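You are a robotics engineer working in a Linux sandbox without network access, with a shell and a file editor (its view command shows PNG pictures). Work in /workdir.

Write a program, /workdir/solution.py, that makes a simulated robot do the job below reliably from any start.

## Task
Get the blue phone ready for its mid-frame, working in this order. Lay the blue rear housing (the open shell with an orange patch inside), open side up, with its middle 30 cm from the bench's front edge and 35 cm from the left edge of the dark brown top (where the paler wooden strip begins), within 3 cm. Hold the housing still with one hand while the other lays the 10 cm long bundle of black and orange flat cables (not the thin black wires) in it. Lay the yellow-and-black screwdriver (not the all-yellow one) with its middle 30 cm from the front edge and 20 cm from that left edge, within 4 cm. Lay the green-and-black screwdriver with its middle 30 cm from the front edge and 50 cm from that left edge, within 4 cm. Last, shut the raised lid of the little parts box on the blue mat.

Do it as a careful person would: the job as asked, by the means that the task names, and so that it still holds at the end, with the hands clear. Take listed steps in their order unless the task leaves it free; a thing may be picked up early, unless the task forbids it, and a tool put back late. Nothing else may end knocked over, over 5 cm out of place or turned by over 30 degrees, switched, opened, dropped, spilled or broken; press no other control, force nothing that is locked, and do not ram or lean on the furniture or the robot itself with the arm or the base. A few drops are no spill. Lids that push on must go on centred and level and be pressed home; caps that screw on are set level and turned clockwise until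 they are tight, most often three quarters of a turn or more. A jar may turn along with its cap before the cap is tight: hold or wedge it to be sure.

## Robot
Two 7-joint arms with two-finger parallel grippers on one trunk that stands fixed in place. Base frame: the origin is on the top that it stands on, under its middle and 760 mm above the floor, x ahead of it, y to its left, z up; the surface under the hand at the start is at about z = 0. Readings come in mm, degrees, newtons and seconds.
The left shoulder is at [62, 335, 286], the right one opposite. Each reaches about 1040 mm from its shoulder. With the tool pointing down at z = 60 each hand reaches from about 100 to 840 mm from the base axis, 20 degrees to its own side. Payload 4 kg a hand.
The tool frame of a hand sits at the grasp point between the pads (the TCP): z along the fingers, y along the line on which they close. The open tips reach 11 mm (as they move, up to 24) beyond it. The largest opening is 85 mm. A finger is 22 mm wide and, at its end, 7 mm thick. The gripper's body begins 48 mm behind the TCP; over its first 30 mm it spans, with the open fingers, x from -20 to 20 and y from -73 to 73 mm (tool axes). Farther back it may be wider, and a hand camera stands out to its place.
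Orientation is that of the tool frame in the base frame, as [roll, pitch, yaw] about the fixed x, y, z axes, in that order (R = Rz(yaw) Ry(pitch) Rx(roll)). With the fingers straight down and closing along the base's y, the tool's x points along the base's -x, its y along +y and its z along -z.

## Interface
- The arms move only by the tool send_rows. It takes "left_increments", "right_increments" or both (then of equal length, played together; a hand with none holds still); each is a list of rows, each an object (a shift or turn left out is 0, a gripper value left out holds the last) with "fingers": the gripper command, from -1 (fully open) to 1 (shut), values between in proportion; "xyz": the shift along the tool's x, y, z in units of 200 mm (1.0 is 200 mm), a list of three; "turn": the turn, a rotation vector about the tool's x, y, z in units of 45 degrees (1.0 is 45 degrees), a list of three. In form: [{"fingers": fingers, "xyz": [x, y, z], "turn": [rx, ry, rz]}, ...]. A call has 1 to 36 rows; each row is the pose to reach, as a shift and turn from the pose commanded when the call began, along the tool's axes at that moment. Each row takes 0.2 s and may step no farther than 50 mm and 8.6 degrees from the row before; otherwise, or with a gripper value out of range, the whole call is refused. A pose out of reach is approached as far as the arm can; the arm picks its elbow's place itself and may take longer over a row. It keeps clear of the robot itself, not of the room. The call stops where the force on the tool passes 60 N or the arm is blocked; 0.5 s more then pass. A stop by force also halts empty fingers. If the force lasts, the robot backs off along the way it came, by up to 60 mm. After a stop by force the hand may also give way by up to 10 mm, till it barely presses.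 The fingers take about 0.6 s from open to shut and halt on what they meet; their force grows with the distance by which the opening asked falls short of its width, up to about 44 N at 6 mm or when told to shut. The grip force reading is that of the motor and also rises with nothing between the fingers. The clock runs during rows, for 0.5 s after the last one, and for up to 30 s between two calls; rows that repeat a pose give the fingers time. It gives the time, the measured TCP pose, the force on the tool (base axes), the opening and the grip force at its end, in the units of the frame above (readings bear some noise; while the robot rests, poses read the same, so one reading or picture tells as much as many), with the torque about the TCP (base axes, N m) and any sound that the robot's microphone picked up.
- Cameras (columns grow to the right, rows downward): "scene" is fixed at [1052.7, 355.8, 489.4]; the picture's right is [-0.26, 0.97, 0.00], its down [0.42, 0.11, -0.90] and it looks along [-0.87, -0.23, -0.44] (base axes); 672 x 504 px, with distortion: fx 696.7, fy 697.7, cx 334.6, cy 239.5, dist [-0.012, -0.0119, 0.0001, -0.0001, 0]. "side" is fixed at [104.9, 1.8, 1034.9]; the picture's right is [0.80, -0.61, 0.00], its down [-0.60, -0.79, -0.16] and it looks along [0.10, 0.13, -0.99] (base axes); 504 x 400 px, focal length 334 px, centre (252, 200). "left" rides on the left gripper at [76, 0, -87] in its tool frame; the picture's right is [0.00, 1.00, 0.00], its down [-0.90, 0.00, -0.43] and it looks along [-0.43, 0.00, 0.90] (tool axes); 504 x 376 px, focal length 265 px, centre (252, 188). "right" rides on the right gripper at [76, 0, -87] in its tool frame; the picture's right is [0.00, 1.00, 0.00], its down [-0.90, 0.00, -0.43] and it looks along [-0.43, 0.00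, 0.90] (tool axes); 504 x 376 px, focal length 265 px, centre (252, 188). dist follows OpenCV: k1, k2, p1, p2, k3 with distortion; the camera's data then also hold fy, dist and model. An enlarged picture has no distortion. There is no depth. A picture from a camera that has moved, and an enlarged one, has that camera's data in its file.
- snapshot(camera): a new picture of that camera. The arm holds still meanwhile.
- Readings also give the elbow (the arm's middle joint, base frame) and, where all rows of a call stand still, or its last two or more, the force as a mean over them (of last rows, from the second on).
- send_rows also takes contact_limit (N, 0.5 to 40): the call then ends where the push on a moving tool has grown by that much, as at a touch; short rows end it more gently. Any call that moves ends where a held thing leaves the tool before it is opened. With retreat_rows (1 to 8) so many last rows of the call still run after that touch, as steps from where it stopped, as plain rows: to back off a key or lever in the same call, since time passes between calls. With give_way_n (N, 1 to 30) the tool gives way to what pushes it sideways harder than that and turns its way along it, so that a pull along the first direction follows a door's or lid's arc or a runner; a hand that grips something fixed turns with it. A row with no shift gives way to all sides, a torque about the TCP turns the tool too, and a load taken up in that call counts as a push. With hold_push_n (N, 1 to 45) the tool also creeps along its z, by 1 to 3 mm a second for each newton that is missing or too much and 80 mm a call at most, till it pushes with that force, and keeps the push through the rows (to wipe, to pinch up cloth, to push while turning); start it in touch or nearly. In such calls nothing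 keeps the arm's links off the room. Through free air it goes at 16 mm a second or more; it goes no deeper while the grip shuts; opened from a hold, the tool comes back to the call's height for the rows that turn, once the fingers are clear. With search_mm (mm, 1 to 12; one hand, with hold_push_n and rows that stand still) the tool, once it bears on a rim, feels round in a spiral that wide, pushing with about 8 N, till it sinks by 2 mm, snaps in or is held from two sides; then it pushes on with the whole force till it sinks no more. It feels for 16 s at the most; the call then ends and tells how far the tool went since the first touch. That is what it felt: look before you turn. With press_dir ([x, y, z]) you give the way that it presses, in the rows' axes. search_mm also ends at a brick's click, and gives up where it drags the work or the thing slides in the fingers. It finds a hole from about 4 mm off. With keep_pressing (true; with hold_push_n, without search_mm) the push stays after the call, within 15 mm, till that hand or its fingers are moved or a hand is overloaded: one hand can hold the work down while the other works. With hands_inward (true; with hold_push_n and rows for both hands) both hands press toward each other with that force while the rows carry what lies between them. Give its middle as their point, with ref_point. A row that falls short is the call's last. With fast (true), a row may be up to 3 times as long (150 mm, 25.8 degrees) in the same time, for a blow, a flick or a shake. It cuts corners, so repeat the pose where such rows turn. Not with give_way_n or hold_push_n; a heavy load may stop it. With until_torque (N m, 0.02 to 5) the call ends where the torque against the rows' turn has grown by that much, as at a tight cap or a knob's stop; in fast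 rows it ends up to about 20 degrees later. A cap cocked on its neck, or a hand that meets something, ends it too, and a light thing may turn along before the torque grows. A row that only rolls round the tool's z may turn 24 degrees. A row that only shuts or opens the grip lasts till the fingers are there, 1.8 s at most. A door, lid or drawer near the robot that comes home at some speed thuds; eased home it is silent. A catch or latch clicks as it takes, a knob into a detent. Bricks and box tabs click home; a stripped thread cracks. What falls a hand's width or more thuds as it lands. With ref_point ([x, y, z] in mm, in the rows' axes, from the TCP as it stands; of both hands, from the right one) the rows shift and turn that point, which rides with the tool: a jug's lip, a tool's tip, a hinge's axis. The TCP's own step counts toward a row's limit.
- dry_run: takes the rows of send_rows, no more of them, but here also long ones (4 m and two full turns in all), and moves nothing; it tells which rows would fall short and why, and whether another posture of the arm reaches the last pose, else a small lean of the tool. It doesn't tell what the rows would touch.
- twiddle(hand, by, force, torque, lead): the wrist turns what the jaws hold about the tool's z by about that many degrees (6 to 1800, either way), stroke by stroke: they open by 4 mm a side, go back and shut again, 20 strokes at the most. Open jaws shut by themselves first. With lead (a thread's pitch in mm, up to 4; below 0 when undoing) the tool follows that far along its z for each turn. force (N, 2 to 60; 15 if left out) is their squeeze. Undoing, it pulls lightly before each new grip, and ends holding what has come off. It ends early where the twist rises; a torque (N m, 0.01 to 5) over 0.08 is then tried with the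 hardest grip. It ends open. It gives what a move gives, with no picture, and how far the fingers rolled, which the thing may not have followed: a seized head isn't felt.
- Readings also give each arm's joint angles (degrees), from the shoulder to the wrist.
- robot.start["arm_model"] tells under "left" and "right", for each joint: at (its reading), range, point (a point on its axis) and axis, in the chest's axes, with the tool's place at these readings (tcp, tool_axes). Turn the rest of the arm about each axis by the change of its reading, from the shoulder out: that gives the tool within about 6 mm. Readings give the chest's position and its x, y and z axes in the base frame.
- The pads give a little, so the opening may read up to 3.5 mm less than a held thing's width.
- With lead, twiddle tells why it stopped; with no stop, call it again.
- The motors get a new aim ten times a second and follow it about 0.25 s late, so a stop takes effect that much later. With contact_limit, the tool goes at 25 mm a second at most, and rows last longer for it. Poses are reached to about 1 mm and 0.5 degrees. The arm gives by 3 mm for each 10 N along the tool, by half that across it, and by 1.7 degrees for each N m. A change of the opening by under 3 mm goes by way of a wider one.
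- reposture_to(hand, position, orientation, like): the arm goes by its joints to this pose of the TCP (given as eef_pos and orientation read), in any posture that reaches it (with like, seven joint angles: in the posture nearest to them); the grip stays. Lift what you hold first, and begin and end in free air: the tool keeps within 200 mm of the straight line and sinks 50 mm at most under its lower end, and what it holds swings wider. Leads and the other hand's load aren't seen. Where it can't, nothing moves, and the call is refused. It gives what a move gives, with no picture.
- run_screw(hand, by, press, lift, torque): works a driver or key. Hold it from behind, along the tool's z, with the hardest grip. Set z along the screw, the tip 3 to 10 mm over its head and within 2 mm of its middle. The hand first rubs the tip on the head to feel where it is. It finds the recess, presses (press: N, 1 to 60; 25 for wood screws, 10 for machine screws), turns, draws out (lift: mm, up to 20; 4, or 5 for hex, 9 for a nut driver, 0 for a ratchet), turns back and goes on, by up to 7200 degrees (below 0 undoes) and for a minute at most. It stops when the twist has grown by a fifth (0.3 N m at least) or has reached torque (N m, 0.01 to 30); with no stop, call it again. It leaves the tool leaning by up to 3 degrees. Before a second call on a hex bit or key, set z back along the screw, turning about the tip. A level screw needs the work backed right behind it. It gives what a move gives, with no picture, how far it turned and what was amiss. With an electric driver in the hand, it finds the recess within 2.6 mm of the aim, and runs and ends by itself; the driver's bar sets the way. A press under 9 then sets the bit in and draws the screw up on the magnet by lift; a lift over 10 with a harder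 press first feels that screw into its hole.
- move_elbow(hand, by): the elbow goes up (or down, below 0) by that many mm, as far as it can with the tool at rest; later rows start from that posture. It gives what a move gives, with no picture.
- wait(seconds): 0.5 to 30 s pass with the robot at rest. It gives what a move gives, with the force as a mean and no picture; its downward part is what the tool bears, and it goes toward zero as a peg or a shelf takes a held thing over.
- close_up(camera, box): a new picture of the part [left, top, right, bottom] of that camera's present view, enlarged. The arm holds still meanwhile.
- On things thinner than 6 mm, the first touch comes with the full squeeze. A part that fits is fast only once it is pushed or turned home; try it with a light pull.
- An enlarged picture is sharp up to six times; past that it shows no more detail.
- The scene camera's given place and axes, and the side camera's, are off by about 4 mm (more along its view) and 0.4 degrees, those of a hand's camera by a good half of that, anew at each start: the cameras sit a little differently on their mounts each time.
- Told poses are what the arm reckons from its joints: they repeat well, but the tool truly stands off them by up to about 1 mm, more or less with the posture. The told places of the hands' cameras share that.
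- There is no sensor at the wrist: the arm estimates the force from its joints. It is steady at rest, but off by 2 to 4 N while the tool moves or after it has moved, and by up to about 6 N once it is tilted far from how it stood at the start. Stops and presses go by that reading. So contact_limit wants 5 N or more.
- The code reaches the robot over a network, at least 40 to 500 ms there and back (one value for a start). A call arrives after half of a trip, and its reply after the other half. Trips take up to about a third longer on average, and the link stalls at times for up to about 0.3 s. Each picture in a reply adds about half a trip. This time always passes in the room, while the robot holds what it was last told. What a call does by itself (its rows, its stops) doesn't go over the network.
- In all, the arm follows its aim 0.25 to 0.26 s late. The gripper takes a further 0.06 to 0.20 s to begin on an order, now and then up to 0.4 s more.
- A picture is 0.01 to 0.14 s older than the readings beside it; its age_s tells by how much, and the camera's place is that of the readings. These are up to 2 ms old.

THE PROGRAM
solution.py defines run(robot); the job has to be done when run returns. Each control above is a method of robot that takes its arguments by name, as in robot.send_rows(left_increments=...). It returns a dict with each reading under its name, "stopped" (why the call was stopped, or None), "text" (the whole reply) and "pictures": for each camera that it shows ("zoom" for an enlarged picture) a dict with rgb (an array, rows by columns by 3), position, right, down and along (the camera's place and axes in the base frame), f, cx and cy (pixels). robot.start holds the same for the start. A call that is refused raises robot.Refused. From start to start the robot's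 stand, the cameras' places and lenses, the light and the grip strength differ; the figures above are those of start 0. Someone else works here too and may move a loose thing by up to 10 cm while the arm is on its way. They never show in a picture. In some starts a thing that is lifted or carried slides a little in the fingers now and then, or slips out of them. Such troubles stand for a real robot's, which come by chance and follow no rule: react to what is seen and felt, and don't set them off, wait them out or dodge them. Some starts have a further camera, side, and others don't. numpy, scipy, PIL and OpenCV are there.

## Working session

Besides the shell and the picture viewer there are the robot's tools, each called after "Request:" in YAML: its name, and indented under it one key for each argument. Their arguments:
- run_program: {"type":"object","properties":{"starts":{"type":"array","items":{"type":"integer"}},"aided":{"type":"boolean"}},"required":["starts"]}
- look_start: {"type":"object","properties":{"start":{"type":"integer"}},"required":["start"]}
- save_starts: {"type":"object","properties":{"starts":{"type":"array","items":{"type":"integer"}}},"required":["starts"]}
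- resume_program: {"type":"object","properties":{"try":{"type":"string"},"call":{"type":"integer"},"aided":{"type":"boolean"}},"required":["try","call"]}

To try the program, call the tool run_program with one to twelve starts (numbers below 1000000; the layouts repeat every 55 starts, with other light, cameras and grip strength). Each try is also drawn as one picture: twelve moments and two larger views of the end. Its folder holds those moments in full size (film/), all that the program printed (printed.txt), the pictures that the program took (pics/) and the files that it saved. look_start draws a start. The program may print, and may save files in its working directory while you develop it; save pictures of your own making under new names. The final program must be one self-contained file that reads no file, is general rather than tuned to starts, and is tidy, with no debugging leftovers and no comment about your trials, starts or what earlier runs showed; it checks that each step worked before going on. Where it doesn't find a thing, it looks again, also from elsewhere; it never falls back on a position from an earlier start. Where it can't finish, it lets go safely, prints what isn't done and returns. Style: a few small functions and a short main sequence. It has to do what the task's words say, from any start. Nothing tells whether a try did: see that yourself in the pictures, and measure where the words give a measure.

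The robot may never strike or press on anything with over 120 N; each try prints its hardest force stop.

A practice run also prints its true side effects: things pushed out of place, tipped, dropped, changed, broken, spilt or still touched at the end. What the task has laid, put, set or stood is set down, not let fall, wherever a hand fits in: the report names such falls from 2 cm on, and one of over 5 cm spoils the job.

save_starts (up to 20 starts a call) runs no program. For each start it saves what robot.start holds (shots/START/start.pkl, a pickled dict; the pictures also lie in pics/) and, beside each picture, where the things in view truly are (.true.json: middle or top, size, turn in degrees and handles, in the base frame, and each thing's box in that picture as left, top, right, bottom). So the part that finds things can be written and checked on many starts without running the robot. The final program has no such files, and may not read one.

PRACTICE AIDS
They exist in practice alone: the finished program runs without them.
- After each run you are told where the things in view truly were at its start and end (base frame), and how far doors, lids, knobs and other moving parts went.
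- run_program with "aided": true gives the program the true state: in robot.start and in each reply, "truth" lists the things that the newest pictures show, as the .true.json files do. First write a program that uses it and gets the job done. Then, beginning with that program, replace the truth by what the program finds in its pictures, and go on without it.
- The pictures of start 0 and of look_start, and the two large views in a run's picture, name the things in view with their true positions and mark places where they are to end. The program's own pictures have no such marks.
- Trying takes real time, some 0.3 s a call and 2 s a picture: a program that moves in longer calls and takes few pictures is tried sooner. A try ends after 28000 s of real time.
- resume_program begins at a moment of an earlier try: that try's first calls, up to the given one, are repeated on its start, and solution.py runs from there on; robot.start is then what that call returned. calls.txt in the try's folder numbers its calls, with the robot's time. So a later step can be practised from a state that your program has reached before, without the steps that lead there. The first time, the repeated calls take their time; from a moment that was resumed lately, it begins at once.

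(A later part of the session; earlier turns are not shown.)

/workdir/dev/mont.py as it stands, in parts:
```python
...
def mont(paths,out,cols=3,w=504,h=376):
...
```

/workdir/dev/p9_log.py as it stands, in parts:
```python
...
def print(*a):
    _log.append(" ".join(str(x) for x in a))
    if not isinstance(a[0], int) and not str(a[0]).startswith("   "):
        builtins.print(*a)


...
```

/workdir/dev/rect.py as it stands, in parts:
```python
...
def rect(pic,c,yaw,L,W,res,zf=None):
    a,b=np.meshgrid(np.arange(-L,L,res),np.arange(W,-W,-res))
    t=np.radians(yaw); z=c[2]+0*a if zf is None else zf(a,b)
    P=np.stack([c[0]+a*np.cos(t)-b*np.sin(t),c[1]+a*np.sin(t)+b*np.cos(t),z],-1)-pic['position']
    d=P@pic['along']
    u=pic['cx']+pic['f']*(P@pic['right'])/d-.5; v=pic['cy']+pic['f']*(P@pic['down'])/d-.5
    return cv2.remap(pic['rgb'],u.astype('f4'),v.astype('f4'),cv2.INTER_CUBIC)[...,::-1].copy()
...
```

```bash
cd /workdir; cut -c1-210 runs/008_start4/log.txt
```

```text
1 1s L [487.7, 395.0, 270.2] [180, 0, 180] F [2, -1, -1] w 85.2 q [35, 29, 68, 92, -28, 77, -143]
2 6s L [417.6, 482.4, 288.8] [-180, 0, 83] F [2, -1, 0] w 85.2 q [13, 15, 46, 97, -11, 73, -47]
3 9s L [380.0, 530.3, 300.6] [180, 0, 30] F [2, -2, 0] w 85.2 q [-1, 11, 39, 97, -7, 74, 11]
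4 11s L [380.1, 530.2, 300.5] [180, 0, 30] F [1, -2, 0] w 0.0 q [-1, 11, 39, 97, -7, 74, 11]
5 snapshot left
      truth blue rear housing [426.0, 240.0, 10.0] 48.0 4
      truth flex cable bundle [618.0, 172.0, 12.0] 93.0 11
      truth yellow precision screwdriver [471.0, 115.0, 10.0] -156.0 1
      truth green precision screwdriver [475.0, 71.0, 10.0] -6.0 1
      truth left mat lid [669.0, 35.0, 29.0] 142.0 None
6 14s L [380.1, 530.2, 300.4] [180, 0, 30] F [2, -1, 0] w 85.2 q [-1, 11, 39, 97, -7, 74, 11]
7 15s R [454.3, -67.9, 270.3] [-180, 0, 180] F [0, 1, -1] w 85.2 q [18, 26, -24, 82, 11, 74, 137]
8 20s R [355.7, -134.1, 289.3] [180, 0, 83] F [0, 0, -1] w 85.2 q [26, 8, -9, 101, 2, 71, 48]
9 23s R [299.7, -169.9, 299.9] [-180, 0, 30] F [1, 1, 1] w 85.2 q [26, -1, -7, 109, 0, 72, -3]
10 25s R [299.8, -169.7, 299.8] [-180, 0, 30] F [1, 0, 1] w 0.0 q [26, -1, -7, 109, 0, 72, -3]
11 snapshot right
12 28s R [299.8, -169.7, 299.7] [-180, 0, 30] F [1, 0, 1] w 85.2 q [26, -1, -7, 109, 0, 72, -3]
13 30s L [299.8, 469.4, 270.5] [-180, 10, 10] F [1, 0, -1] w 85.2 q [3, 6, 34, 109, 0, 75, 21]
14 snapshot left
15 33s R [149.9, -139.9, 330.0] [-180, 25, 0] F [0, 0, 1] w 85.2 q [29, -1, -11, 109, -16, 92, -38]
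16 snapshot right
17 36s L [380.5, 530.8, 299.7] [180, 0, 30] F [0, -2, -1] w 85.2 q [1, 12, 41, 97, -8, 74, 12]
18 40s R [428.2, 200.5, 228.6] [180, 0, 0] F [-1, 0, 0] w 85.2 q [54, 52, -6, 39, 5, 89, -57]
19 snapshot right
20 44s R [404.6, 216.7, 110.0] [180, 0, 48] F [1, 0, 0] w 85.2 q [52, 57, -14, 52, 13, 72, -16]
21 snapshot right
22 46s R [404.8, 216.6, 110.3] [180, 0, 48] F [0, -1, 0] w 85.2 q [52, 57, -14, 52, 13, 72, -16]
23 47s R [404.4, 216.1, 43.0] [-180, 0, 48] F [0, 0, 2] w 85.2 q [52, 61, -14, 56, 13, 64, -17]
24 snapshot right
25 48s R [404.9, 216.9, 34.9] [-180, 0, 48] F [-1, -1, 1] w 85.2 q [52, 62, -14, 56, 13, 63, -17]
26 53s R [404.6, 215.9, 13.2] [-180, 0, 48] F [-1, 0, 2] w 85.2 q [52, 64, -13, 57, 14, 61, -17] touch
27 54s R [404.9, 215.7, 17.4] [-180, 0, 48] F [0, 0, 1] w 85.2 q [52, 63, -14, 57, 13, 61, -17]
28 56s R [404.5, 215.8, 18.1] [-180, 0, 48] F [0, 0, 1] w 75.2 q [52, 63, -14, 57, 13, 61, -17]
29 57s R [404.7, 216.5, 54.5] [-180, 0, 48] F [0, 0, -2] w 75.2 q [52, 60, -14, 56, 13, 65, -16]
30 60s R [278.7, 121.2, 53.9] [180, 0, 8] F [-1, 0, 0] w 0.0 q [62, 43, -3, 94, 3, 43, -59] stopped in row 10 (right hand): the held thing left the tool; the commanded pose is now the measured one
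UPSET housing stopped in row 10 (right hand): the held thing left the tool; the commanded pose is now the measured one
31 61s L [379.5, 530.0, 299.8] [180, 0, 30] F [1, 0, 0] w 85.2 q [1, 11, 41, 98, -8, 74, 12]
32 63s R [279.8, 121.0, 53.6] [180, 0, 8] F [0, 1, 0] w 85.2 q [62, 43, -3, 94, 3, 43, -59]
33 64s R [279.8, 121.0, 110.0] [180, 0, 8] F [0, 0, -1] w 85.2 q [62, 38, -4, 91, 3, 51, -59]
34 68s R [300.2, -170.7, 299.0] [180, 0, 30] F [0, 1, 0] w 85.2 q [32, -2, -2, 110, 0, 72, -3]
35 72s R [425.2, 240.8, 170.6] [-179, 0, 0] F [0, 0, 0] w 85.2 q [57, 59, -1, 36, 1, 85, -58]
36 snapshot right
      truth blue rear housing [358.0, 174.0, 6.0] 25.0 0
37 74s R [329.1, 160.3, 110.6] [-180, 0, 25] F [0, 0, 0] w 85.2 q [57, 45, -7, 78, 6, 58, -40]
38 snapshot right
39 76s R [329.4, 160.3, 110.2] [-180, 0, 25] F [1, 0, 1] w 85.2 q [57, 45, -7, 78, 6, 58, -40]
40 78s R [343.3, 167.4, 42.4] [-180, 0, 25] F [0, 0, 2] w 85.2 q [57, 52, -6, 78, 6, 51, -40]
41 snapshot right
42 79s R [344.2, 167.4, 34.7] [-180, 0, 25] F [-1, 1, 2] w 85.2 q [57, 52, -6, 78, 6, 50, -40]
43 83s R [343.6, 166.7, 13.1] [180, 0, 25] F [-1, 0, 2] w 85.2 q [57, 54, -6, 78, 7, 48, -40] touch
44 84s R [343.0, 167.5, 17.7] [-180, 0, 25] F [0, 0, 0] w 85.2 q [57, 54, -6, 78, 7, 48, -40]
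45 86s R [343.4, 167.7, 18.2] [-180, 0, 25] F [0, -1, 3] w 74.8 q [57, 54, -6, 78, 7, 48, -40]
46 88s R [342.9, 167.9, 53.9] [-180, 0, 25] F [0, 1, -1] w 74.8 q [57, 50, -6, 77, 6, 52, -40]
47 90s R [224.5, 63.5, 54.2] [180, 0, -15] F [0, 0, 1] w 74.8 q [70, 36, 5, 109, -5, 34, -78]
48 92s R [224.3, 62.8, 32.4] [180, 0, -15] F [-1, 1, 1] w 74.8 q [70, 39, 4, 110, -5, 31, -77]
49 95s R [225.2, 63.5, 16.3] [-180, 0, -15] F [0, 0, 3] w 74.8 q [70, 41, 4, 111, -6, 28, -77] touch
50 97s R [225.0, 63.1, 16.2] [-180, 0, -15] F [2, -1, 1] w 85.2 q [70, 41, 4, 111, -6, 28, -77]
51 99s R [224.8, 63.4, 110.0] [180, 0, -15] F [-1, 0, 0] w 85.2 q [71, 30, 6, 106, -4, 44, -78]
52 100s R [224.8, 63.4, 110.3] [180, 0, -15] F [0, -1, 0] w 85.2 q [71, 30, 6, 106, -4, 44, -78]
53 102s R [270.7, 38.9, 150.2] [-180, 0, 0] F [-1, 0, 2] w 85.2 q [62, 26, 2, 104, -1, 49, -59]
54 snapshot right
      truth blue rear housing [240.0, 59.0, 4.0] -15.0 0
55 107s R [360.2, -33.6, 176.8] [-163, -2, 80] F [-1, 0, 0] w 85.2 q [20, 32, -23, 93, -2, 66, 41]
56 111s R [433.9, -93.7, 201.0] [-169, -28, 142] F [-2, 1, 0] w 85.2 q [0, 47, -41, 74, 6, 88, 108]
57 114s L [429.4, 199.1, 229.6] [-180, 0, 0] F [1, -2, -2] w 85.2 q [32, 16, 17, 103, -5, 62, -14]
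58 snapshot left
59 117s L [570.7, 200.5, 230.1] [180, 0, 0] F [1, -1, 0] w 85.2 q [24, 33, 18, 76, -10, 72, -6]
60 snapshot left
61 122s L [611.2, 171.1, 110.4] [180, 0, -87] F [1, 0, 1] w 85.2 q [14, 46, -4, 74, 3, 60, 69]
62 snapshot left
63 124s L [611.1, 171.1, 110.6] [180, 0, -87] F [0, 0, 1] w 44.4 q [14, 46, -4, 74, 3, 60, 69]
64 125s L [611.2, 171.9, 53.7] [-180, 0, -87] F [0, -1, 1] w 44.4 q [14, 50, -4, 77, 4, 52, 69]
65 snapshot left
66 126s L [610.6, 171.4, 46.0] [-180, 0, -87] F [1, 0, 2] w 44.4 q [14, 51, -4, 78, 4, 51, 68]
67 130s L [611.5, 171.3, 29.4] [-179, 0, -87] F [-1, -1, 2] w 44.0 q [14, 52, -4, 79, 4, 49, 68] touch
68 131s L [610.6, 171.5, 32.1] [-180, 0, -87] F [-1, 0, -1] w 44.4 q [14, 52, -4, 78, 4, 50, 68]
69 133s L [610.7, 171.4, 32.5] [-180, 0, -87] F [-1, 0, 1] w 26.4 q [14, 52, -4, 78, 4, 50, 68]
70 135s L [610.7, 171.8, 68.1] [-180, 0, -87] F [-1, -1, -1] w 26.4 q [14, 49, -4, 77, 4, 54, 68]
71 137s R [308.2, 40.8, 89.4] [-180, -45, 165] F [-4, 0, -1] w 85.2 q [10, 64, -48, 81, 4, 71, 116]
72 snapshot right
      truth flex cable bundle [617.0, 171.0, 48.0] 90.0 10
73 139s R [307.2, 40.6, 44.4] [180, -45, 165] F [0, 0, 0] w 85.2 q [11, 69, -46, 82, 6, 67, 118]
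74 snapshot right
75 140s R [307.4, 41.1, 37.3] [180, -45, 165] F [-1, -1, 2] w 85.2 q [11, 70, -46, 82, 6, 66, 119]
76 145s R [307.4, 41.5, 15.6] [180, -45, 165] F [0, 0, 1] w 85.2 q [11, 72, -45, 81, 7, 65, 119] touch
77 146s R [307.7, 40.6, 18.9] [180, -45, 165] F [-2, 0, -1] w 85.2 q [11, 71, -46, 81, 7, 65, 119]
78 147s R [307.6, 40.6, 18.8] [180, -45, 165] F [-2, 0, -1] w 74.8 q [11, 71, -46, 81, 7, 65, 119]
79 150s L [414.9, 208.3, 68.2] [180, 0, -125] F [1, 0, -1] w 26.4 q [7, 32, -16, 118, 16, 32, 91]
80 153s L [255.8, 158.2, 67.5] [-180, 0, -175] F [0, 0, -1] w 26.4 q [21, 25, -25, 138, 29, 21, 103]
81 155s L [231.9, 68.6, 67.4] [180, 0, 165] F [1, 1, -1] w 26.4 q [34, 30, -31, 129, 33, 29, 104]
82 156s L [232.3, 68.3, 41.4] [180, 0, 165] F [1, 0, 0] w 26.4 q [38, 34, -26, 130, 38, 23, 100]
83 159s L [232.4, 68.3, 28.7] [180, 0, 165] F [1, 0, 1] w 26.4 q [39, 35, -23, 131, 40, 21, 98] touch
84 161s L [232.5, 68.1, 28.7] [180, 0, 165] F [1, -1, 0] w 43.6 q [39, 35, -23, 131, 40, 21, 98]
85 163s L [231.9, 68.5, 110.3] [180, 0, 165] F [0, -2, -1] w 44.0 q [27, 25, -39, 126, 26, 37, 110]
86 166s L [256.3, 157.5, 199.6] [180, 0, -155] F [0, -1, -2] w 44.0 q [6, 4, -37, 126, 3, 51, 110]
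87 snapshot right
      truth flex cable bundle [228.0, 63.0, 8.0] -18.0 3
88 170s L [321.8, 353.7, 252.8] [180, 0, -58] F [0, -2, -1] w 44.0 q [-18, -2, -12, 119, 0, 63, 64]
89 175s L [379.8, 530.0, 300.1] [-180, 0, 30] F [0, -2, -1] w 44.0 q [-29, 10, 4, 96, -1, 73, 3]
90 177s R [307.6, 40.6, 18.7] [180, -45, 165] F [-2, -1, 0] w 85.2 q [11, 72, -46, 81, 7, 65, 119]
91 179s R [307.4, 40.5, 110.7] [180, -45, 165] F [0, 0, -2] w 85.2 q [10, 63, -49, 81, 4, 72, 116]
92 180s R [307.4, 40.5, 110.3] [180, -45, 165] F [-1, 0, -1] w 85.2 q [10, 63, -49, 81, 4, 72, 116]
93 185s R [290.0, 40.0, 128.3] [-156, -6, 87] F [-1, 0, -1] w 85.2 q [28, 40, -24, 94, -7, 59, 44]
94 190s R [272.2, 39.4, 147.4] [-179, 3, 12] F [0, 0, 0] w 85.2 q [60, 27, 3, 103, -6, 51, -42]
95 191s R [270.6, 38.4, 150.2] [-180, 0, 0] F [1, -1, -1] w 85.2 q [66, 26, 8, 105, -4, 49, -56]
96 snapshot right
97 194s R [430.4, 199.6, 228.2] [180, 0, 0] F [-1, -1, 0] w 85.2 q [58, 52, 10, 39, -8, 90, -52]
98 snapshot right
99 197s R [484.0, 121.3, 111.1] [-180, 0, 24] F [1, 0, -1] w 85.2 q [48, 52, 4, 62, -3, 66, -21]
100 snapshot right
101 199s R [483.9, 121.3, 111.0] [-180, 0, 24] F [1, 0, 0] w 37.6 q [48, 52, 4, 62, -3, 66, -21]
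102 200s R [483.8, 119.9, 53.5] [-180, 0, 24] F [0, 1, 1] w 37.6 q [48, 56, 4, 65, -3, 59, -21]
103 snapshot right
104 202s R [483.6, 121.6, 46.2] [-180, 0, 24] F [0, -1, 1] w 37.6 q [48, 56, 4, 65, -4, 59, -21]
105 206s R [483.5, 120.1, 26.1] [-180, 0, 24] F [0, 1, 3] w 37.6 q [48, 58, 4, 66, -4, 56, -21] touch
106 207s R [484.1, 120.6, 29.9] [-180, 0, 24] F [0, 0, 1] w 37.6 q [48, 58, 4, 66, -4, 57, -21]
107 209s R [484.0, 120.5, 29.7] [180, 0, 24] F [0, 0, 0] w 16.4 q [48, 58, 3, 66, -3, 57, -20]
108 210s R [484.6, 120.6, 65.6] [180, 0, 24] F [0, 1, -1] w 16.4 q [48, 55, 3, 64, -3, 61, -20]
109 213s R [253.6, 210.4, 66.4] [-170, 0, 0] F [1, 0, 2] w 0.0 q [72, 44, 6, 89, -14, 39, -58]
UPSET yellow the fingers don't hold the yellow precision screwdriver
110 214s L [379.8, 529.8, 300.1] [180, 0, 30] F [0, 0, -2] w 44.0 q [-29, 10, 4, 96, -1, 73, 3] stopped in row 1 (right hand): the held thing left the tool; the commanded pose is now the measured one
```

```bash
cd /workdir && cut -c1-200 runs/008_start2/log.txt | sed -n 18,110p; echo; cut -c1-200 runs/008_start3/log.txt | sed -n 18,62p
```

```text
13 30s R [150.3, -139.1, 329.3] [180, 25, 0] F [0, 0, -2] w 85.1 q [31, -1, -10, 109, -16, 92, -38]
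14 snapshot right
15 32s L [379.6, 530.4, 300.5] [-180, 0, 30] F [1, 0, 1] w 84.8 q [-15, 10, 21, 97, -4, 73, 7]
16 36s R [429.2, 200.7, 229.9] [-180, 0, 0] F [0, 0, -1] w 85.1 q [54, 52, -4, 38, 3, 89, -56]
17 snapshot right
18 39s R [354.2, 216.3, 110.2] [180, 0, 48] F [-1, 0, 0] w 85.1 q [56, 53, -14, 61, 12, 68, -21]
19 snapshot right
20 40s R [354.5, 216.3, 110.4] [180, 0, 48] F [-1, 0, 0] w 85.1 q [56, 53, -14, 61, 12, 68, -21]
21 42s R [354.7, 216.6, 42.8] [180, 0, 48] F [0, 0, -2] w 85.1 q [56, 58, -13, 64, 13, 59, -21]
22 snapshot right
23 43s R [354.3, 216.1, 34.2] [180, 0, 48] F [0, 0, 0] w 85.1 q [56, 58, -13, 65, 13, 58, -22]
24 47s R [354.6, 215.8, 12.7] [180, 0, 48] F [0, 1, 0] w 85.1 q [56, 60, -12, 65, 13, 56, -22] touch
25 48s R [354.5, 215.9, 17.0] [180, 0, 48] F [0, 1, -1] w 85.1 q [56, 60, -12, 65, 13, 56, -22]
26 50s R [355.0, 216.5, 18.2] [180, 0, 48] F [0, 1, 0] w 75.2 q [56, 60, -12, 65, 13, 56, -22]
27 51s R [354.4, 216.2, 53.0] [180, 0, 48] F [0, 0, -2] w 75.2 q [56, 57, -13, 64, 12, 60, -21]
28 54s R [159.4, 66.9, 53.0] [-180, 0, -15] F [0, 1, -2] w 75.2 q [79, 35, 5, 113, -5, 32, -86]
29 56s R [158.7, 67.4, 32.1] [-180, 0, -15] F [1, 0, 0] w 75.2 q [79, 38, 4, 114, -5, 28, -86]
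30 59s R [159.4, 67.6, 15.5] [-180, 0, -15] F [1, 0, -2] w 75.2 q [78, 40, 4, 114, -6, 25, -85] touch
31 61s R [159.4, 67.7, 15.4] [180, 0, -15] F [0, 0, -3] w 85.1 q [78, 40, 4, 114, -6, 26, -85]
32 62s R [159.7, 67.6, 109.8] [-180, 0, -15] F [0, 1, -1] w 85.1 q [80, 28, 6, 110, -4, 41, -87]
33 64s R [159.7, 67.6, 109.8] [-180, 0, -15] F [-1, 1, -1] w 85.1 q [80, 29, 6, 110, -4, 41, -87]
34 66s R [220.1, 38.7, 150.0] [-180, 0, 0] F [-1, 1, -1] w 85.1 q [68, 24, 2, 109, -1, 47, -65]
35 snapshot right
      truth blue rear housing [191.0, 59.0, 4.0] -16.0 0
36 70s R [313.3, -36.6, 178.4] [-163, -2, 82] F [0, 1, -3] w 85.1 q [23, 28, -22, 101, -5, 62, 42]
37 74s R [382.8, -92.8, 200.0] [-169, -28, 142] F [0, 2, -4] w 85.1 q [0, 41, -39, 85, 2, 81, 109]
38 77s L [430.3, 199.1, 229.3] [180, 0, 0] F [2, -1, 2] w 84.8 q [18, 16, -1, 102, 0, 61, -20]
39 snapshot left
40 79s L [569.7, 200.3, 230.9] [-180, 0, 0] F [2, -1, 2] w 84.8 q [14, 33, 0, 76, 0, 72, -14]
41 snapshot left
42 84s L [560.7, 171.6, 109.9] [180, 0, -87] F [1, 1, 1] w 84.8 q [6, 42, -20, 85, 17, 55, 56]
43 snapshot left
44 86s L [561.0, 171.4, 110.1] [180, 0, -87] F [1, 1, 1] w 44.2 q [6, 42, -20, 85, 17, 55, 56]
45 87s L [560.8, 171.7, 53.2] [-180, 0, -87] F [0, 1, 2] w 44.2 q [6, 47, -19, 88, 19, 48, 55]
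46 snapshot left
47 88s L [561.6, 171.6, 45.9] [-180, 0, -87] F [2, 0, 2] w 44.2 q [6, 48, -19, 88, 19, 47, 55]
48 91s L [560.9, 171.6, 29.2] [-180, 0, -87] F [0, 1, 2] w 43.5 q [7, 50, -18, 89, 20, 44, 54] touch
49 92s L [561.1, 171.8, 31.5] [-180, 0, -87] F [2, 1, 1] w 44.2 q [6, 49, -18, 89, 20, 45, 54]
50 94s L [561.4, 171.8, 31.8] [-180, 0, -87] F [2, 2, 1] w 26.9 q [6, 49, -18, 89, 19, 45, 54]
51 95s L [561.2, 171.2, 68.3] [-180, 0, -87] F [1, 0, 2] w 26.9 q [6, 46, -20, 88, 18, 49, 55]
52 97s R [257.9, 39.8, 90.1] [180, -45, 164] F [-1, 0, -4] w 85.1 q [11, 60, -46, 92, 0, 62, 117]
53 snapshot right
      truth flex cable bundle [567.0, 171.0, 48.0] 92.0 11
54 99s R [258.5, 39.5, 44.3] [-180, -45, 164] F [0, 0, -3] w 85.1 q [12, 65, -44, 92, 2, 58, 118]
55 snapshot right
56 100s R [258.9, 39.5, 36.5] [-180, -45, 164] F [-1, 0, -3] w 85.1 q [12, 66, -44, 92, 2, 57, 119]
57 104s R [257.9, 39.6, 15.6] [-180, -45, 164] F [0, -1, 3] w 85.8 q [12, 68, -43, 92, 3, 56, 119]
UPSET cables felt nothing under the hand
58 108s L [561.5, 171.6, 38.3] [-180, 0, -87] F [0, -1, 1] w 26.9 q [6, 49, -18, 89, 19, 46, 54]
59 110s L [561.4, 171.3, 31.9] [-180, 0, -87] F [0, 0, 2] w 26.9 q [6, 49, -18, 89, 20, 45, 54] touch
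60 112s L [561.4, 171.3, 31.9] [-180, 0, -87] F [1, 0, 2] w 44.5 q [6, 49, -18, 89, 20, 45, 54]
61 114s L [560.8, 171.8, 109.6] [-180, 0, -87] F [0, 2, 1] w 44.5 q [5, 42, -21, 86, 17, 55, 56]
62 118s L [408.9, 469.0, 269.4] [180, 0, 11] F [0, -1, 2] w 44.5 q [-19, 11, 4, 101, -1, 68, 12]
63 120s L [380.3, 529.9, 300.5] [-180, 0, 30] F [2, 0, 1] w 44.5 q [-24, 10, 10, 96, -2, 74, 4]
64 121s R [257.9, 38.7, 110.2] [-180, -45, 164] F [-1, 0, -4] w 85.1 q [10, 58, -48, 92, 0, 64, 115]
65 126s R [281.6, -77.0, 215.1] [-161, -6, 89] F [0, 2, -2] w 85.1 q [14, 21, -28, 105, -8, 67, 53]
66 130s R [300.2, -170.1, 300.5] [180, 0, 30] F [-1, 1, -1] w 85.1 q [15, -1, -18, 109, 0, 72, -3]
67 134s R [355.1, -118.1, 232.9] [-163, -10, 105] F [-1, 1, -3] w 85.1 q [8, 25, -24, 95, -4, 76, 77]
68 137s R [383.3, -92.7, 200.1] [-169, -28, 142] F [0, 0, -2] w 85.1 q [3, 40, -34, 85, -1, 81, 111]
69 141s L [568.7, 172.4, 168.3] [-180, 0, 0] F [2, 0, 2] w 44.5 q [14, 38, -6, 80, 4, 64, -20]
70 snapshot left
      truth flex cable bundle [567.0, 171.0, 12.0] 92.0 0
71 146s L [560.3, 170.9, 110.3] [-180, 0, -88] F [2, 2, 3] w 44.5 q [2, 44, -27, 86, 22, 56, 53]
72 snapshot left
73 147s L [560.3, 170.8, 110.5] [-180, 0, -88] F [2, 1, 3] w 44.5 q [2, 44, -27, 86, 22, 56, 53]
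74 148s L [559.9, 178.0, 53.2] [-180, 0, -88] F [3, 0, 2] w 44.5 q [2, 48, -25, 89, 25, 48, 52]
75 snapshot left
76 149s L [559.4, 179.2, 45.4] [-180, 0, -88] F [1, 1, 2] w 44.5 q [2, 49, -24, 89, 25, 48, 52]
77 153s L [560.6, 179.1, 29.6] [-180, 0, -88] F [0, 0, 2] w 44.5 q [3, 50, -24, 90, 26, 46, 51] touch
78 153s L [559.4, 179.3, 31.8] [-180, 0, -88] F [1, 0, 1] w 44.5 q [3, 50, -24, 90, 26, 46, 51]
79 155s L [558.8, 179.4, 31.6] [-180, 0, -88] F [1, 0, 2] w 24.0 q [3, 50, -24, 90, 26, 46, 51]
80 157s L [559.5, 179.0, 68.7] [-180, 0, -88] F [2, -2, 2] w 24.0 q [2, 47, -25, 88, 24, 50, 52]
81 159s R [258.1, 40.1, 89.9] [-180, -45, 164] F [0, 2, -2] w 85.1 q [13, 59, -42, 92, -4, 62, 120]
82 snapshot right
      truth flex cable bundle [566.0, 170.0, 49.0] 90.0 1
83 160s R [258.5, 39.5, 44.7] [-180, -45, 164] F [0, 0, -2] w 85.1 q [14, 64, -41, 92, -2, 58, 122]
84 snapshot right
85 161s R [258.4, 39.7, 36.5] [-180, -45, 164] F [0, 1, -2] w 85.1 q [14, 65, -41, 92, -2, 58, 122]
86 165s R [258.7, 40.4, 15.2] [-180, -45, 164] F [-1, -2, 5] w 85.8 q [15, 67, -39, 91, -2, 56, 124]
UPSET cables felt nothing under the hand
87 170s L [558.9, 178.8, 38.7] [-180, 0, -88] F [3, 0, 1] w 24.0 q [3, 49, -24, 90, 25, 46, 51]
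88 172s L [559.9, 179.1, 32.0] [-180, 0, -88] F [2, 0, 3] w 24.0 q [3, 50, -24, 90, 26, 46, 51] touch
89 174s L [559.9, 179.1, 32.0] [-180, 0, -88] F [1, 0, 3] w 44.2 q [3, 50, -24, 90, 26, 46, 51]
90 175s L [559.4, 179.9, 110.1] [-180, 0, -88] F [2, 1, 1] w 44.2 q [1, 43, -27, 86, 22, 55, 54]
91 180s L [409.8, 471.0, 267.9] [180, 0, 11] F [4, 0, 1] w 44.2 q [-25, 12, -3, 100, 0, 68, 11]
92 181s L [380.8, 530.4, 300.6] [-180, 0, 30] F [2, 2, 2] w 44.2 q [-30, 10, 3, 96, 0, 73, 3]
93 183s R [258.4, 40.2, 110.0] [-180, -45, 164] F [0, 1, -5] w 85.1 q [12, 57, -44, 91, -4, 64, 119]
94 187s R [282.1, -76.3, 215.7] [-161, -5, 89] F [1, 2, -2] w 85.1 q [18, 20, -22, 105, -9, 68, 54]
95 191s R [300.3, -170.2, 299.8] [-180, 0, 30] F [0, 1, -2] w 85.1 q [20, -1, -13, 109, 0, 72, -3]
96 196s R [357.6, -116.2, 230.9] [-163, -12, 108] F [1, 1, -1] w 85.1 q [11, 25, -20, 95, -6, 77, 82]
97 198s R [383.6, -92.8, 199.7] [-169, -28, 142] F [-1, 0, -3] w 85.1 q [5, 39, -29, 85, -4, 81, 114]
98 202s L [566.6, 170.2, 168.6] [-180, 0, 0] F [2, 0, 2] w 44.2 q [10, 38, -12, 80, 9, 64, -24]
99 snapshot left

13 snapshot left
14 32s R [150.5, -140.5, 330.4] [180, 25, 0] F [0, -1, 0] w 85.1 q [46, -1, 6, 109, -16, 92, -38]
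15 snapshot right
16 35s L [380.8, 530.5, 300.5] [180, 0, 30] F [0, 1, 0] w 85.1 q [-22, 10, 12, 96, -2, 74, 4]
17 39s R [429.7, 200.6, 228.1] [-180, 0, 0] F [-1, 0, 4] w 85.1 q [58, 52, 11, 39, -9, 89, -51]
18 snapshot right
19 42s R [304.6, 265.8, 110.8] [-180, 0, 48] F [-1, 1, 1] w 85.1 q [68, 56, 1, 53, -1, 71, -19]
20 snapshot right
21 44s R [304.9, 265.7, 111.0] [-180, 0, 48] F [0, 0, 1] w 85.1 q [68, 56, 1, 53, -1, 71, -19]
22 46s R [304.7, 266.4, 42.4] [-180, 0, 48] F [0, 0, 1] w 85.1 q [68, 60, 2, 58, -2, 62, -18]
23 snapshot right
24 47s R [304.8, 266.4, 35.0] [-180, 0, 48] F [-1, -1, 0] w 85.1 q [68, 60, 2, 58, -2, 61, -18]
25 51s R [304.4, 266.4, 12.6] [-180, 0, 48] F [0, 0, 4] w 85.1 q [68, 62, 2, 58, -2, 60, -18] touch
26 52s R [304.4, 266.1, 17.4] [-180, 0, 48] F [0, -1, 1] w 85.1 q [68, 62, 2, 58, -2, 60, -18]
27 54s R [304.5, 266.6, 17.9] [-180, 0, 48] F [-1, 1, 2] w 75.2 q [68, 62, 2, 58, -2, 60, -18]
28 56s R [305.1, 265.8, 53.6] [-180, 0, 48] F [0, 0, 2] w 75.2 q [68, 59, 2, 57, -2, 64, -18]
29 58s R [194.7, 182.7, 53.7] [-180, 0, 12] F [0, 1, 1] w 0.0 q [81, 46, 10, 88, -10, 47, -55] stopped in row 9 (right hand): the held thing left the tool; the commanded pose is now the measured one
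UPSET housing stopped in row 9 (right hand): the held thing left the tool; the commanded pose is now the measured one
30 59s L [379.9, 529.7, 299.9] [180, 0, 30] F [1, 0, 0] w 85.1 q [-22, 10, 12, 97, -2, 73, 4]
31 61s R [196.1, 182.7, 53.0] [-180, 0, 12] F [-1, 2, 1] w 85.1 q [81, 46, 10, 88, -10, 47, -54]
32 62s R [195.9, 182.6, 110.7] [-180, 0, 12] F [0, -1, 1] w 85.1 q [82, 41, 11, 86, -9, 54, -56]
33 66s R [301.0, -170.3, 300.1] [-180, 0, 30] F [0, 2, 1] w 85.1 q [52, -2, 18, 110, 0, 72, -4]
34 70s R [324.5, 290.8, 170.1] [180, 0, 0] F [0, 0, 2] w 85.1 q [71, 59, 16, 35, -14, 87, -62]
35 snapshot right
      truth blue rear housing [275.0, 239.0, 8.0] 28.0 3
36 73s R [246.4, 224.0, 109.6] [180, 0, 28] F [0, 0, 2] w 85.1 q [76, 47, 10, 72, -8, 62, -38]
37 snapshot right
38 75s R [246.4, 224.0, 109.6] [180, 0, 28] F [0, 1, 2] w 85.1 q [76, 47, 10, 72, -8, 62, -38]
39 76s R [260.7, 230.9, 42.5] [-180, 0, 28] F [2, -1, 0] w 85.1 q [75, 54, 9, 72, -9, 55, -36]
40 snapshot right
41 77s R [260.9, 232.5, 34.5] [-180, 0, 28] F [1, 0, 0] w 85.1 q [75, 54, 9, 72, -9, 54, -36]
42 82s R [260.5, 231.3, 12.6] [180, 0, 28] F [1, 0, 2] w 85.1 q [74, 56, 8, 73, -9, 52, -36] touch
43 83s R [260.6, 231.0, 17.2] [-180, 0, 28] F [1, -2, 2] w 85.1 q [74, 56, 8, 73, -9, 52, -36]
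44 85s R [260.8, 231.9, 17.7] [-180, 0, 28] F [0, -3, 3] w 74.8 q [74, 56, 8, 72, -9, 52, -36]
45 86s R [261.6, 231.1, 53.5] [-180, 0, 28] F [1, 0, 0] w 74.8 q [74, 53, 9, 72, -8, 56, -36]
46 89s R [124.2, 113.6, 54.1] [180, 0, -15] F [1, -2, 2] w 74.8 q [94, 39, 19, 106, -20, 39, -78]
47 90s R [124.3, 114.1, 32.0] [180, 0, -15] F [1, -1, 0] w 74.8 q [94, 42, 18, 106, -21, 36, -78]
48 94s R [124.4, 113.2, 16.5] [180, 0, -15] F [0, -1, 2] w 74.8 q [93, 43, 17, 107, -22, 33, -78] touch
49 95s R [124.5, 113.3, 16.4] [180, 0, -15] F [0, -1, 1] w 85.1 q [93, 43, 17, 107, -22, 33, -78]
50 97s R [125.1, 112.7, 109.8] [-180, 0, -15] F [0, 0, 0] w 85.1 q [96, 33, 22, 103, -16, 47, -82]
51 98s R [125.1, 112.8, 110.0] [180, 0, -15] F [1, 0, 1] w 85.1 q [96, 33, 22, 103, -16, 47, -82]
52 100s R [169.7, 89.1, 150.0] [-180, 0, 0] F [-1, 2, 0] w 85.1 q [88, 28, 19, 103, -11, 51, -64]
53 snapshot right
      truth blue rear housing [140.0, 109.0, 4.0] -15.0 0
54 105s R [263.5, 13.8, 178.9] [-163, -2, 82] F [0, 0, 2] w 85.1 q [44, 26, -4, 101, -15, 62, 43]
```

View /workdir/runs/008_start4/film.png

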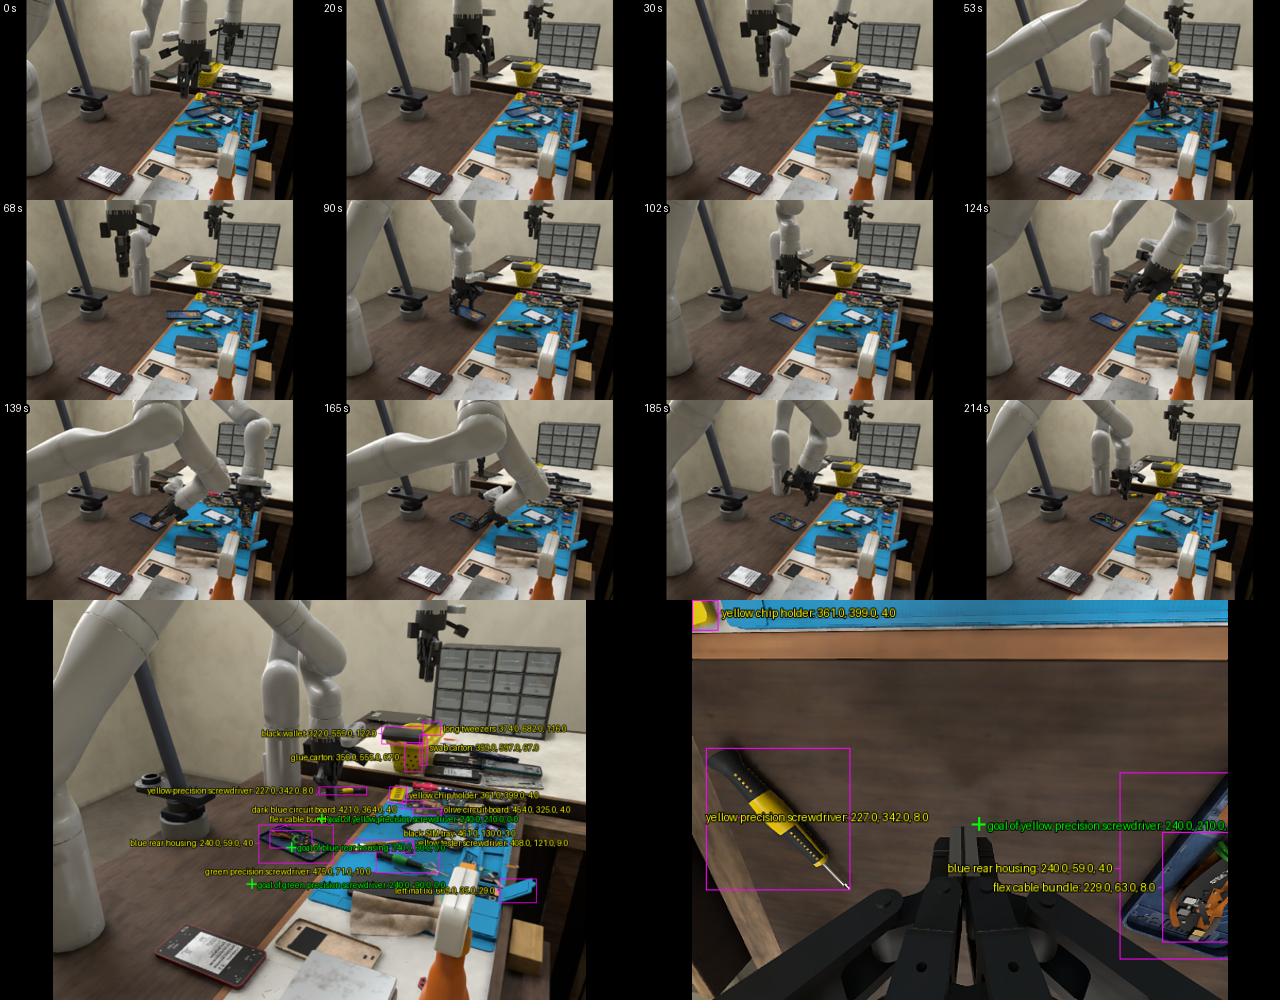

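```bash
cd /workdir && cat > dev/data.py <<'E'
import pickle,glob,cv2,numpy as np
def load(run):
    d=pickle.load(open(run+'/shots.pkl','rb'))
    out=[]
    for s in d['shots']:
        cam=s['camera']; p=dict(s['pictures'].get(cam) or s['pictures']['zoom'])
        p['rgb']=cv2.imdecode(p['rgb'],1)
        for k in ('position','right','down','along'): p[k]=np.array(p[k],float)
        st=s['state'] or {}
        p['opening']=st.get(cam+'_gripper_width',85); p['state']=st; p['camera']=cam; p['call']=s['call']; p['run']=run
        p['truth']={t['name']:t for t in (s.get('truth') or [])}; p['truth0']={t['name']:t for t in (d['truth0'] or [])}
        out.append(p)
    return out
def runs(pat='runs/*'): return sorted(r[:-10] for r in glob.glob(pat+'/shots.pkl'))
def bgr(p): return p['rgb'][...,::-1].copy()
E
python3 - <<'E'
import sys; sys.path.insert(0,'dev')
from data import *; from mont import mont
ims=[]
for r in ['runs/007_start0','runs/007_start1','runs/008_start2']:
    d=load(r); ims+=[bgr(p) for p in d[:4]]
    print(list(d[0].keys()))
mont(ims,'v/a.png',cols=4)
E
```

```text
['position', 'right', 'down', 'along', 'f', 'cx', 'cy', 'age_s', 'rgb', 'opening', 'state', 'camera', 'call', 'run', 'truth', 'truth0']
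['position', 'right', 'down', 'along', 'f', 'cx', 'cy', 'age_s', 'rgb', 'opening', 'state', 'camera', 'call', 'run', 'truth', 'truth0']
['position', 'right', 'down', 'along', 'f', 'cx', 'cy', 'age_s', 'rgb', 'opening', 'state', 'camera', 'call', 'run', 'truth', 'truth0']
```

View /workdir/v/a.png

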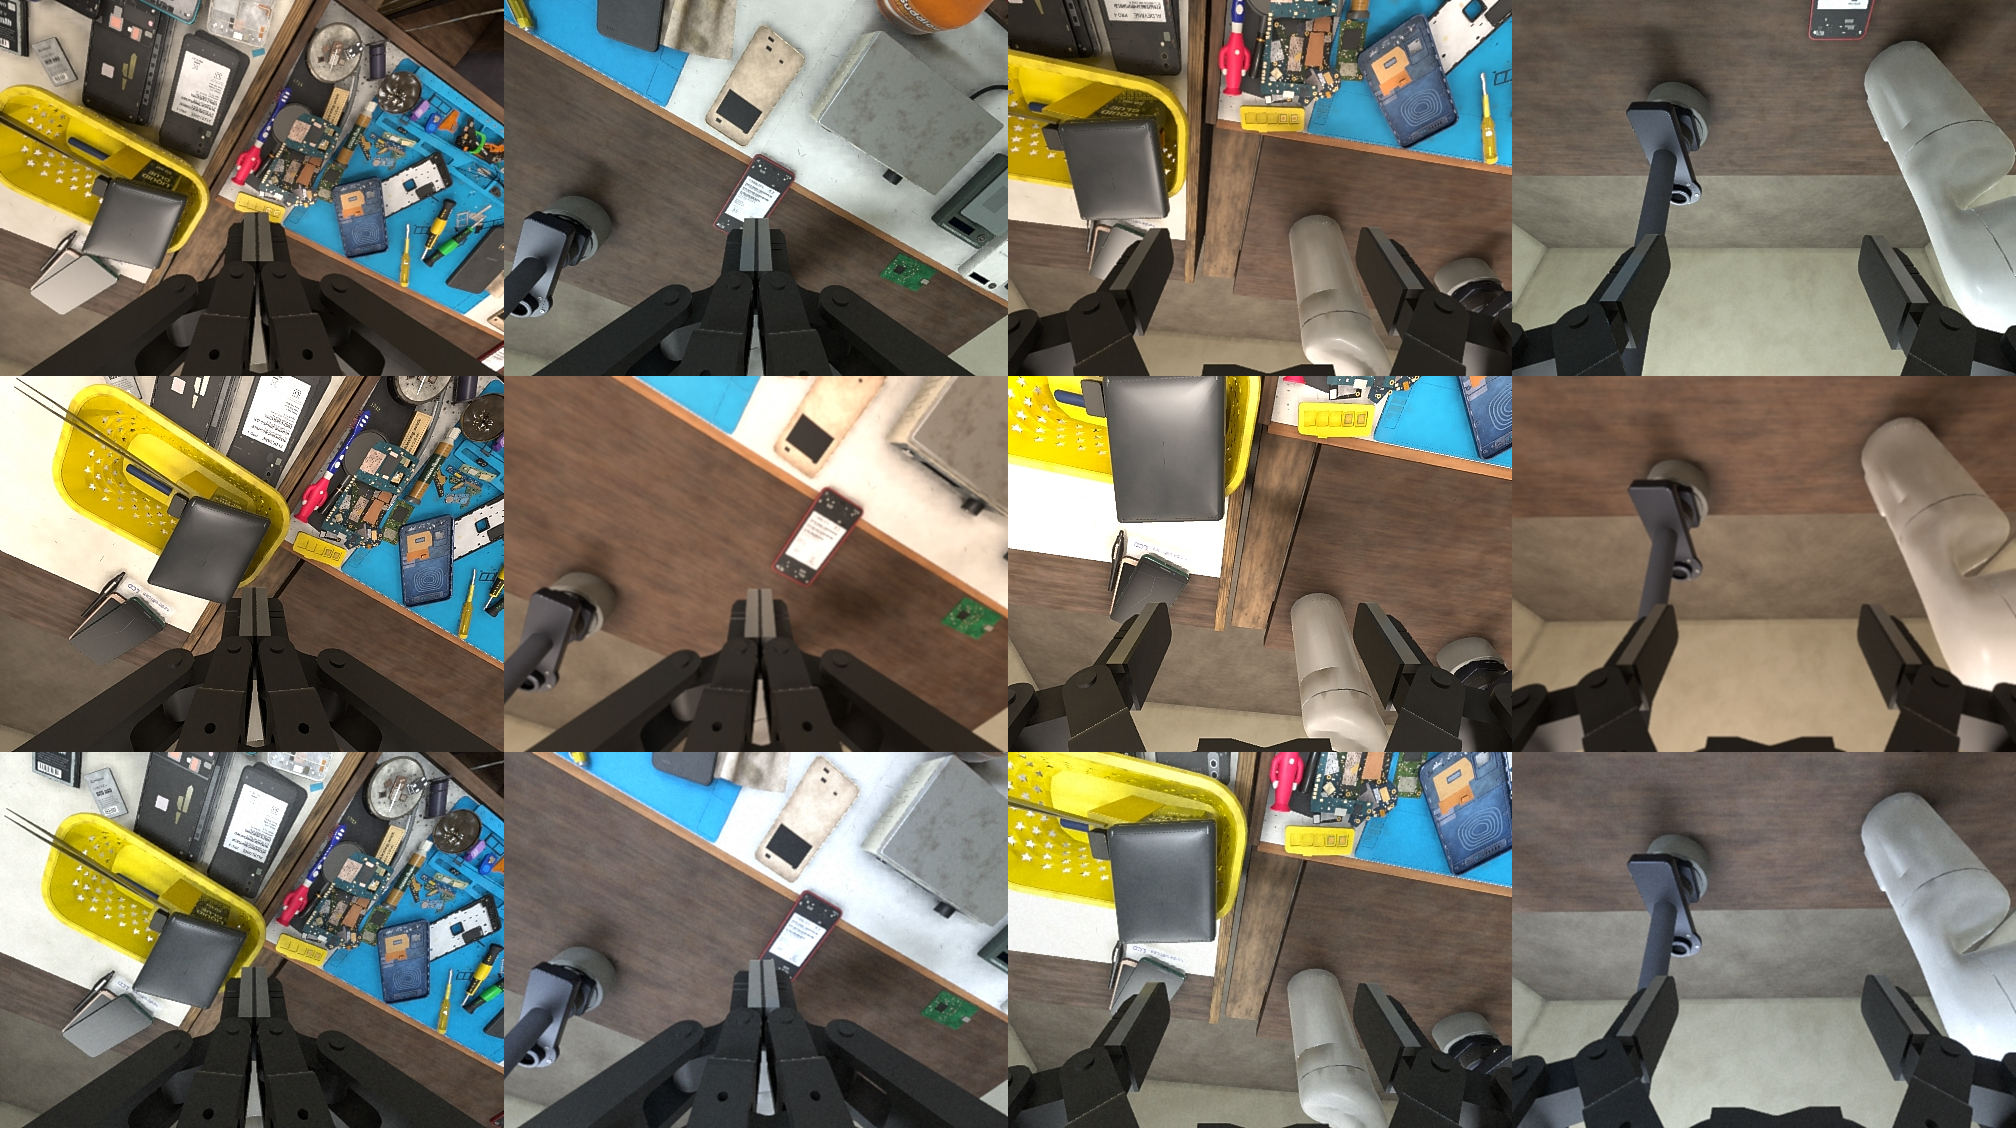

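```bash
cd /workdir && python3 - <<'E'
import sys; sys.path.insert(0,'dev')
from data import *; from mont import mont
from rect import rect
rows=[];edges=[];fr=[]
for r in runs():
    d=load(r)
    row=[]
    for p in d[:2]:
        im=p['rgb'].astype('f4'); g=im[226:250].mean((0,2))
        k=np.zeros(41); x=np.abs(np.arange(-20,21)); k[(x>=3)&(x<=9)]=1/14; k[x<=1]=-.5/3; k[(x>=15)&(x<=18)]=-.5/8
        c=np.convolve(g,k,'same'); i=232+np.argmax(c[232:273])
        pad=im[226:250][:,i+np.r_[-9:-3,4:10]].reshape(-1,3).mean(0)
        fing=im[300:340,i-40:i-20].reshape(-1,3).mean(0)
        print(r,p['camera'],i,c[i].round(1),pad.round(),(pad/pad.mean()).round(2),fing.round(),(fing/fing.mean()).round(2))
        row.append(cv2.resize(bgr(p)[195:275,212:292],None,fx=2.5,fy=2.5))
    rows.append(np.vstack(row))
    top=d[0]['truth0']['repair bench']['top']
    edges.append(rect(d[2],(top[0]-50,top[1]+642,0),90,100,150,1))
    fr.append(rect(d[3],(top[0]-354,-100,0),0,100,150,1))
cv2.imwrite('v/a.png',np.vstack([np.hstack(rows),np.hstack(edges),np.hstack(fr)]))
E
```

```text
runs/006_start0 left 257 52.1 [96. 87. 74.] [1.12 1.02 0.86] [44. 39. 32.] [1.14 1.02 0.84]
runs/006_start0 right 252 67.7 [111. 117. 113.] [0.97 1.03 1.  ] [42. 44. 41.] [1.   1.03 0.97]
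runs/006_start1 left 254 49.3 [86. 78. 66.] [1.12 1.02 0.86] [42. 37. 30.] [1.16 1.02 0.82]
runs/006_start1 right 255 66.6 [135. 120. 105.] [1.12 1.   0.88] [47. 42. 37.] [1.13 1.   0.87]
runs/006_start2 left 254 53.6 [88. 89. 83.] [1.01 1.02 0.96] [38. 38. 34.] [1.03 1.04 0.93]
runs/006_start2 right 259 75.1 [126. 134. 140.] [0.94 1.01 1.05] [47. 50. 53.] [0.94 1.01 1.05]
runs/007_start0 left 257 47.5 [91. 83. 71.] [1.12 1.02 0.86] [42. 37. 31.] [1.14 1.02 0.83]
runs/007_start0 right 252 58.9 [ 96. 102.  99.] [0.97 1.03 1.  ] [36. 37. 35.] [1.   1.03 0.97]
runs/007_start1 left 254 47.3 [83. 75. 63.] [1.13 1.02 0.85] [42. 37. 30.] [1.16 1.02 0.82]
runs/007_start1 right 256 66.2 [134. 120. 106.] [1.12 1.   0.88] [47. 42. 37.] [1.13 1.   0.87]
runs/008_start11 left 253 46.1 [80. 73. 62.] [1.11 1.02 0.87] [35. 32. 25.] [1.15 1.03 0.82]
runs/008_start11 right 251 54.5 [97. 93. 83.] [1.07 1.02 0.91] [35. 35. 30.] [1.06 1.03 0.91]
runs/008_start2 left 254 54.7 [89. 90. 84.] [1.02 1.02 0.96] [38. 38. 34.] [1.03 1.04 0.93]
runs/008_start2 right 258 73.2 [127. 133. 137.] [0.96 1.01 1.03] [47. 51. 53.] [0.94 1.01 1.06]
runs/008_start3 left 252 42.7 [87. 85. 80.] [1.04 1.01 0.95] [38. 37. 34.] [1.06 1.02 0.93]
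runs/008_start3 right 252 61.2 [92. 95. 97.] [0.97 1.   1.03] [35. 35. 35.] [1.   1.01 1.  ]
runs/008_start4 left 248 39.4 [75. 73. 64.] [1.06 1.03 0.91] [36. 35. 29.] [1.08 1.04 0.87]
runs/008_start4 right 255 53.0 [87. 85. 77.] [1.05 1.02 0.93] [31. 31. 28.] [1.04 1.03 0.93]
runs/008_start5 left 252 50.7 [89. 88. 80.] [1.04 1.02 0.94] [41. 39. 34.] [1.07 1.03 0.9 ]
runs/008_start5 right 252 69.9 [120. 120. 110.] [1.03 1.03 0.94] [41. 42. 38.] [1.02 1.04 0.94]
runs/008_start8 left 246 50.4 [92. 87. 75.] [1.08 1.03 0.89] [41. 39. 32.] [1.11 1.04 0.85]
runs/008_start8 right 244 65.6 [111. 108. 100.] [1.05 1.02 0.94] [41. 41. 38.] [1.03 1.02 0.95]
```

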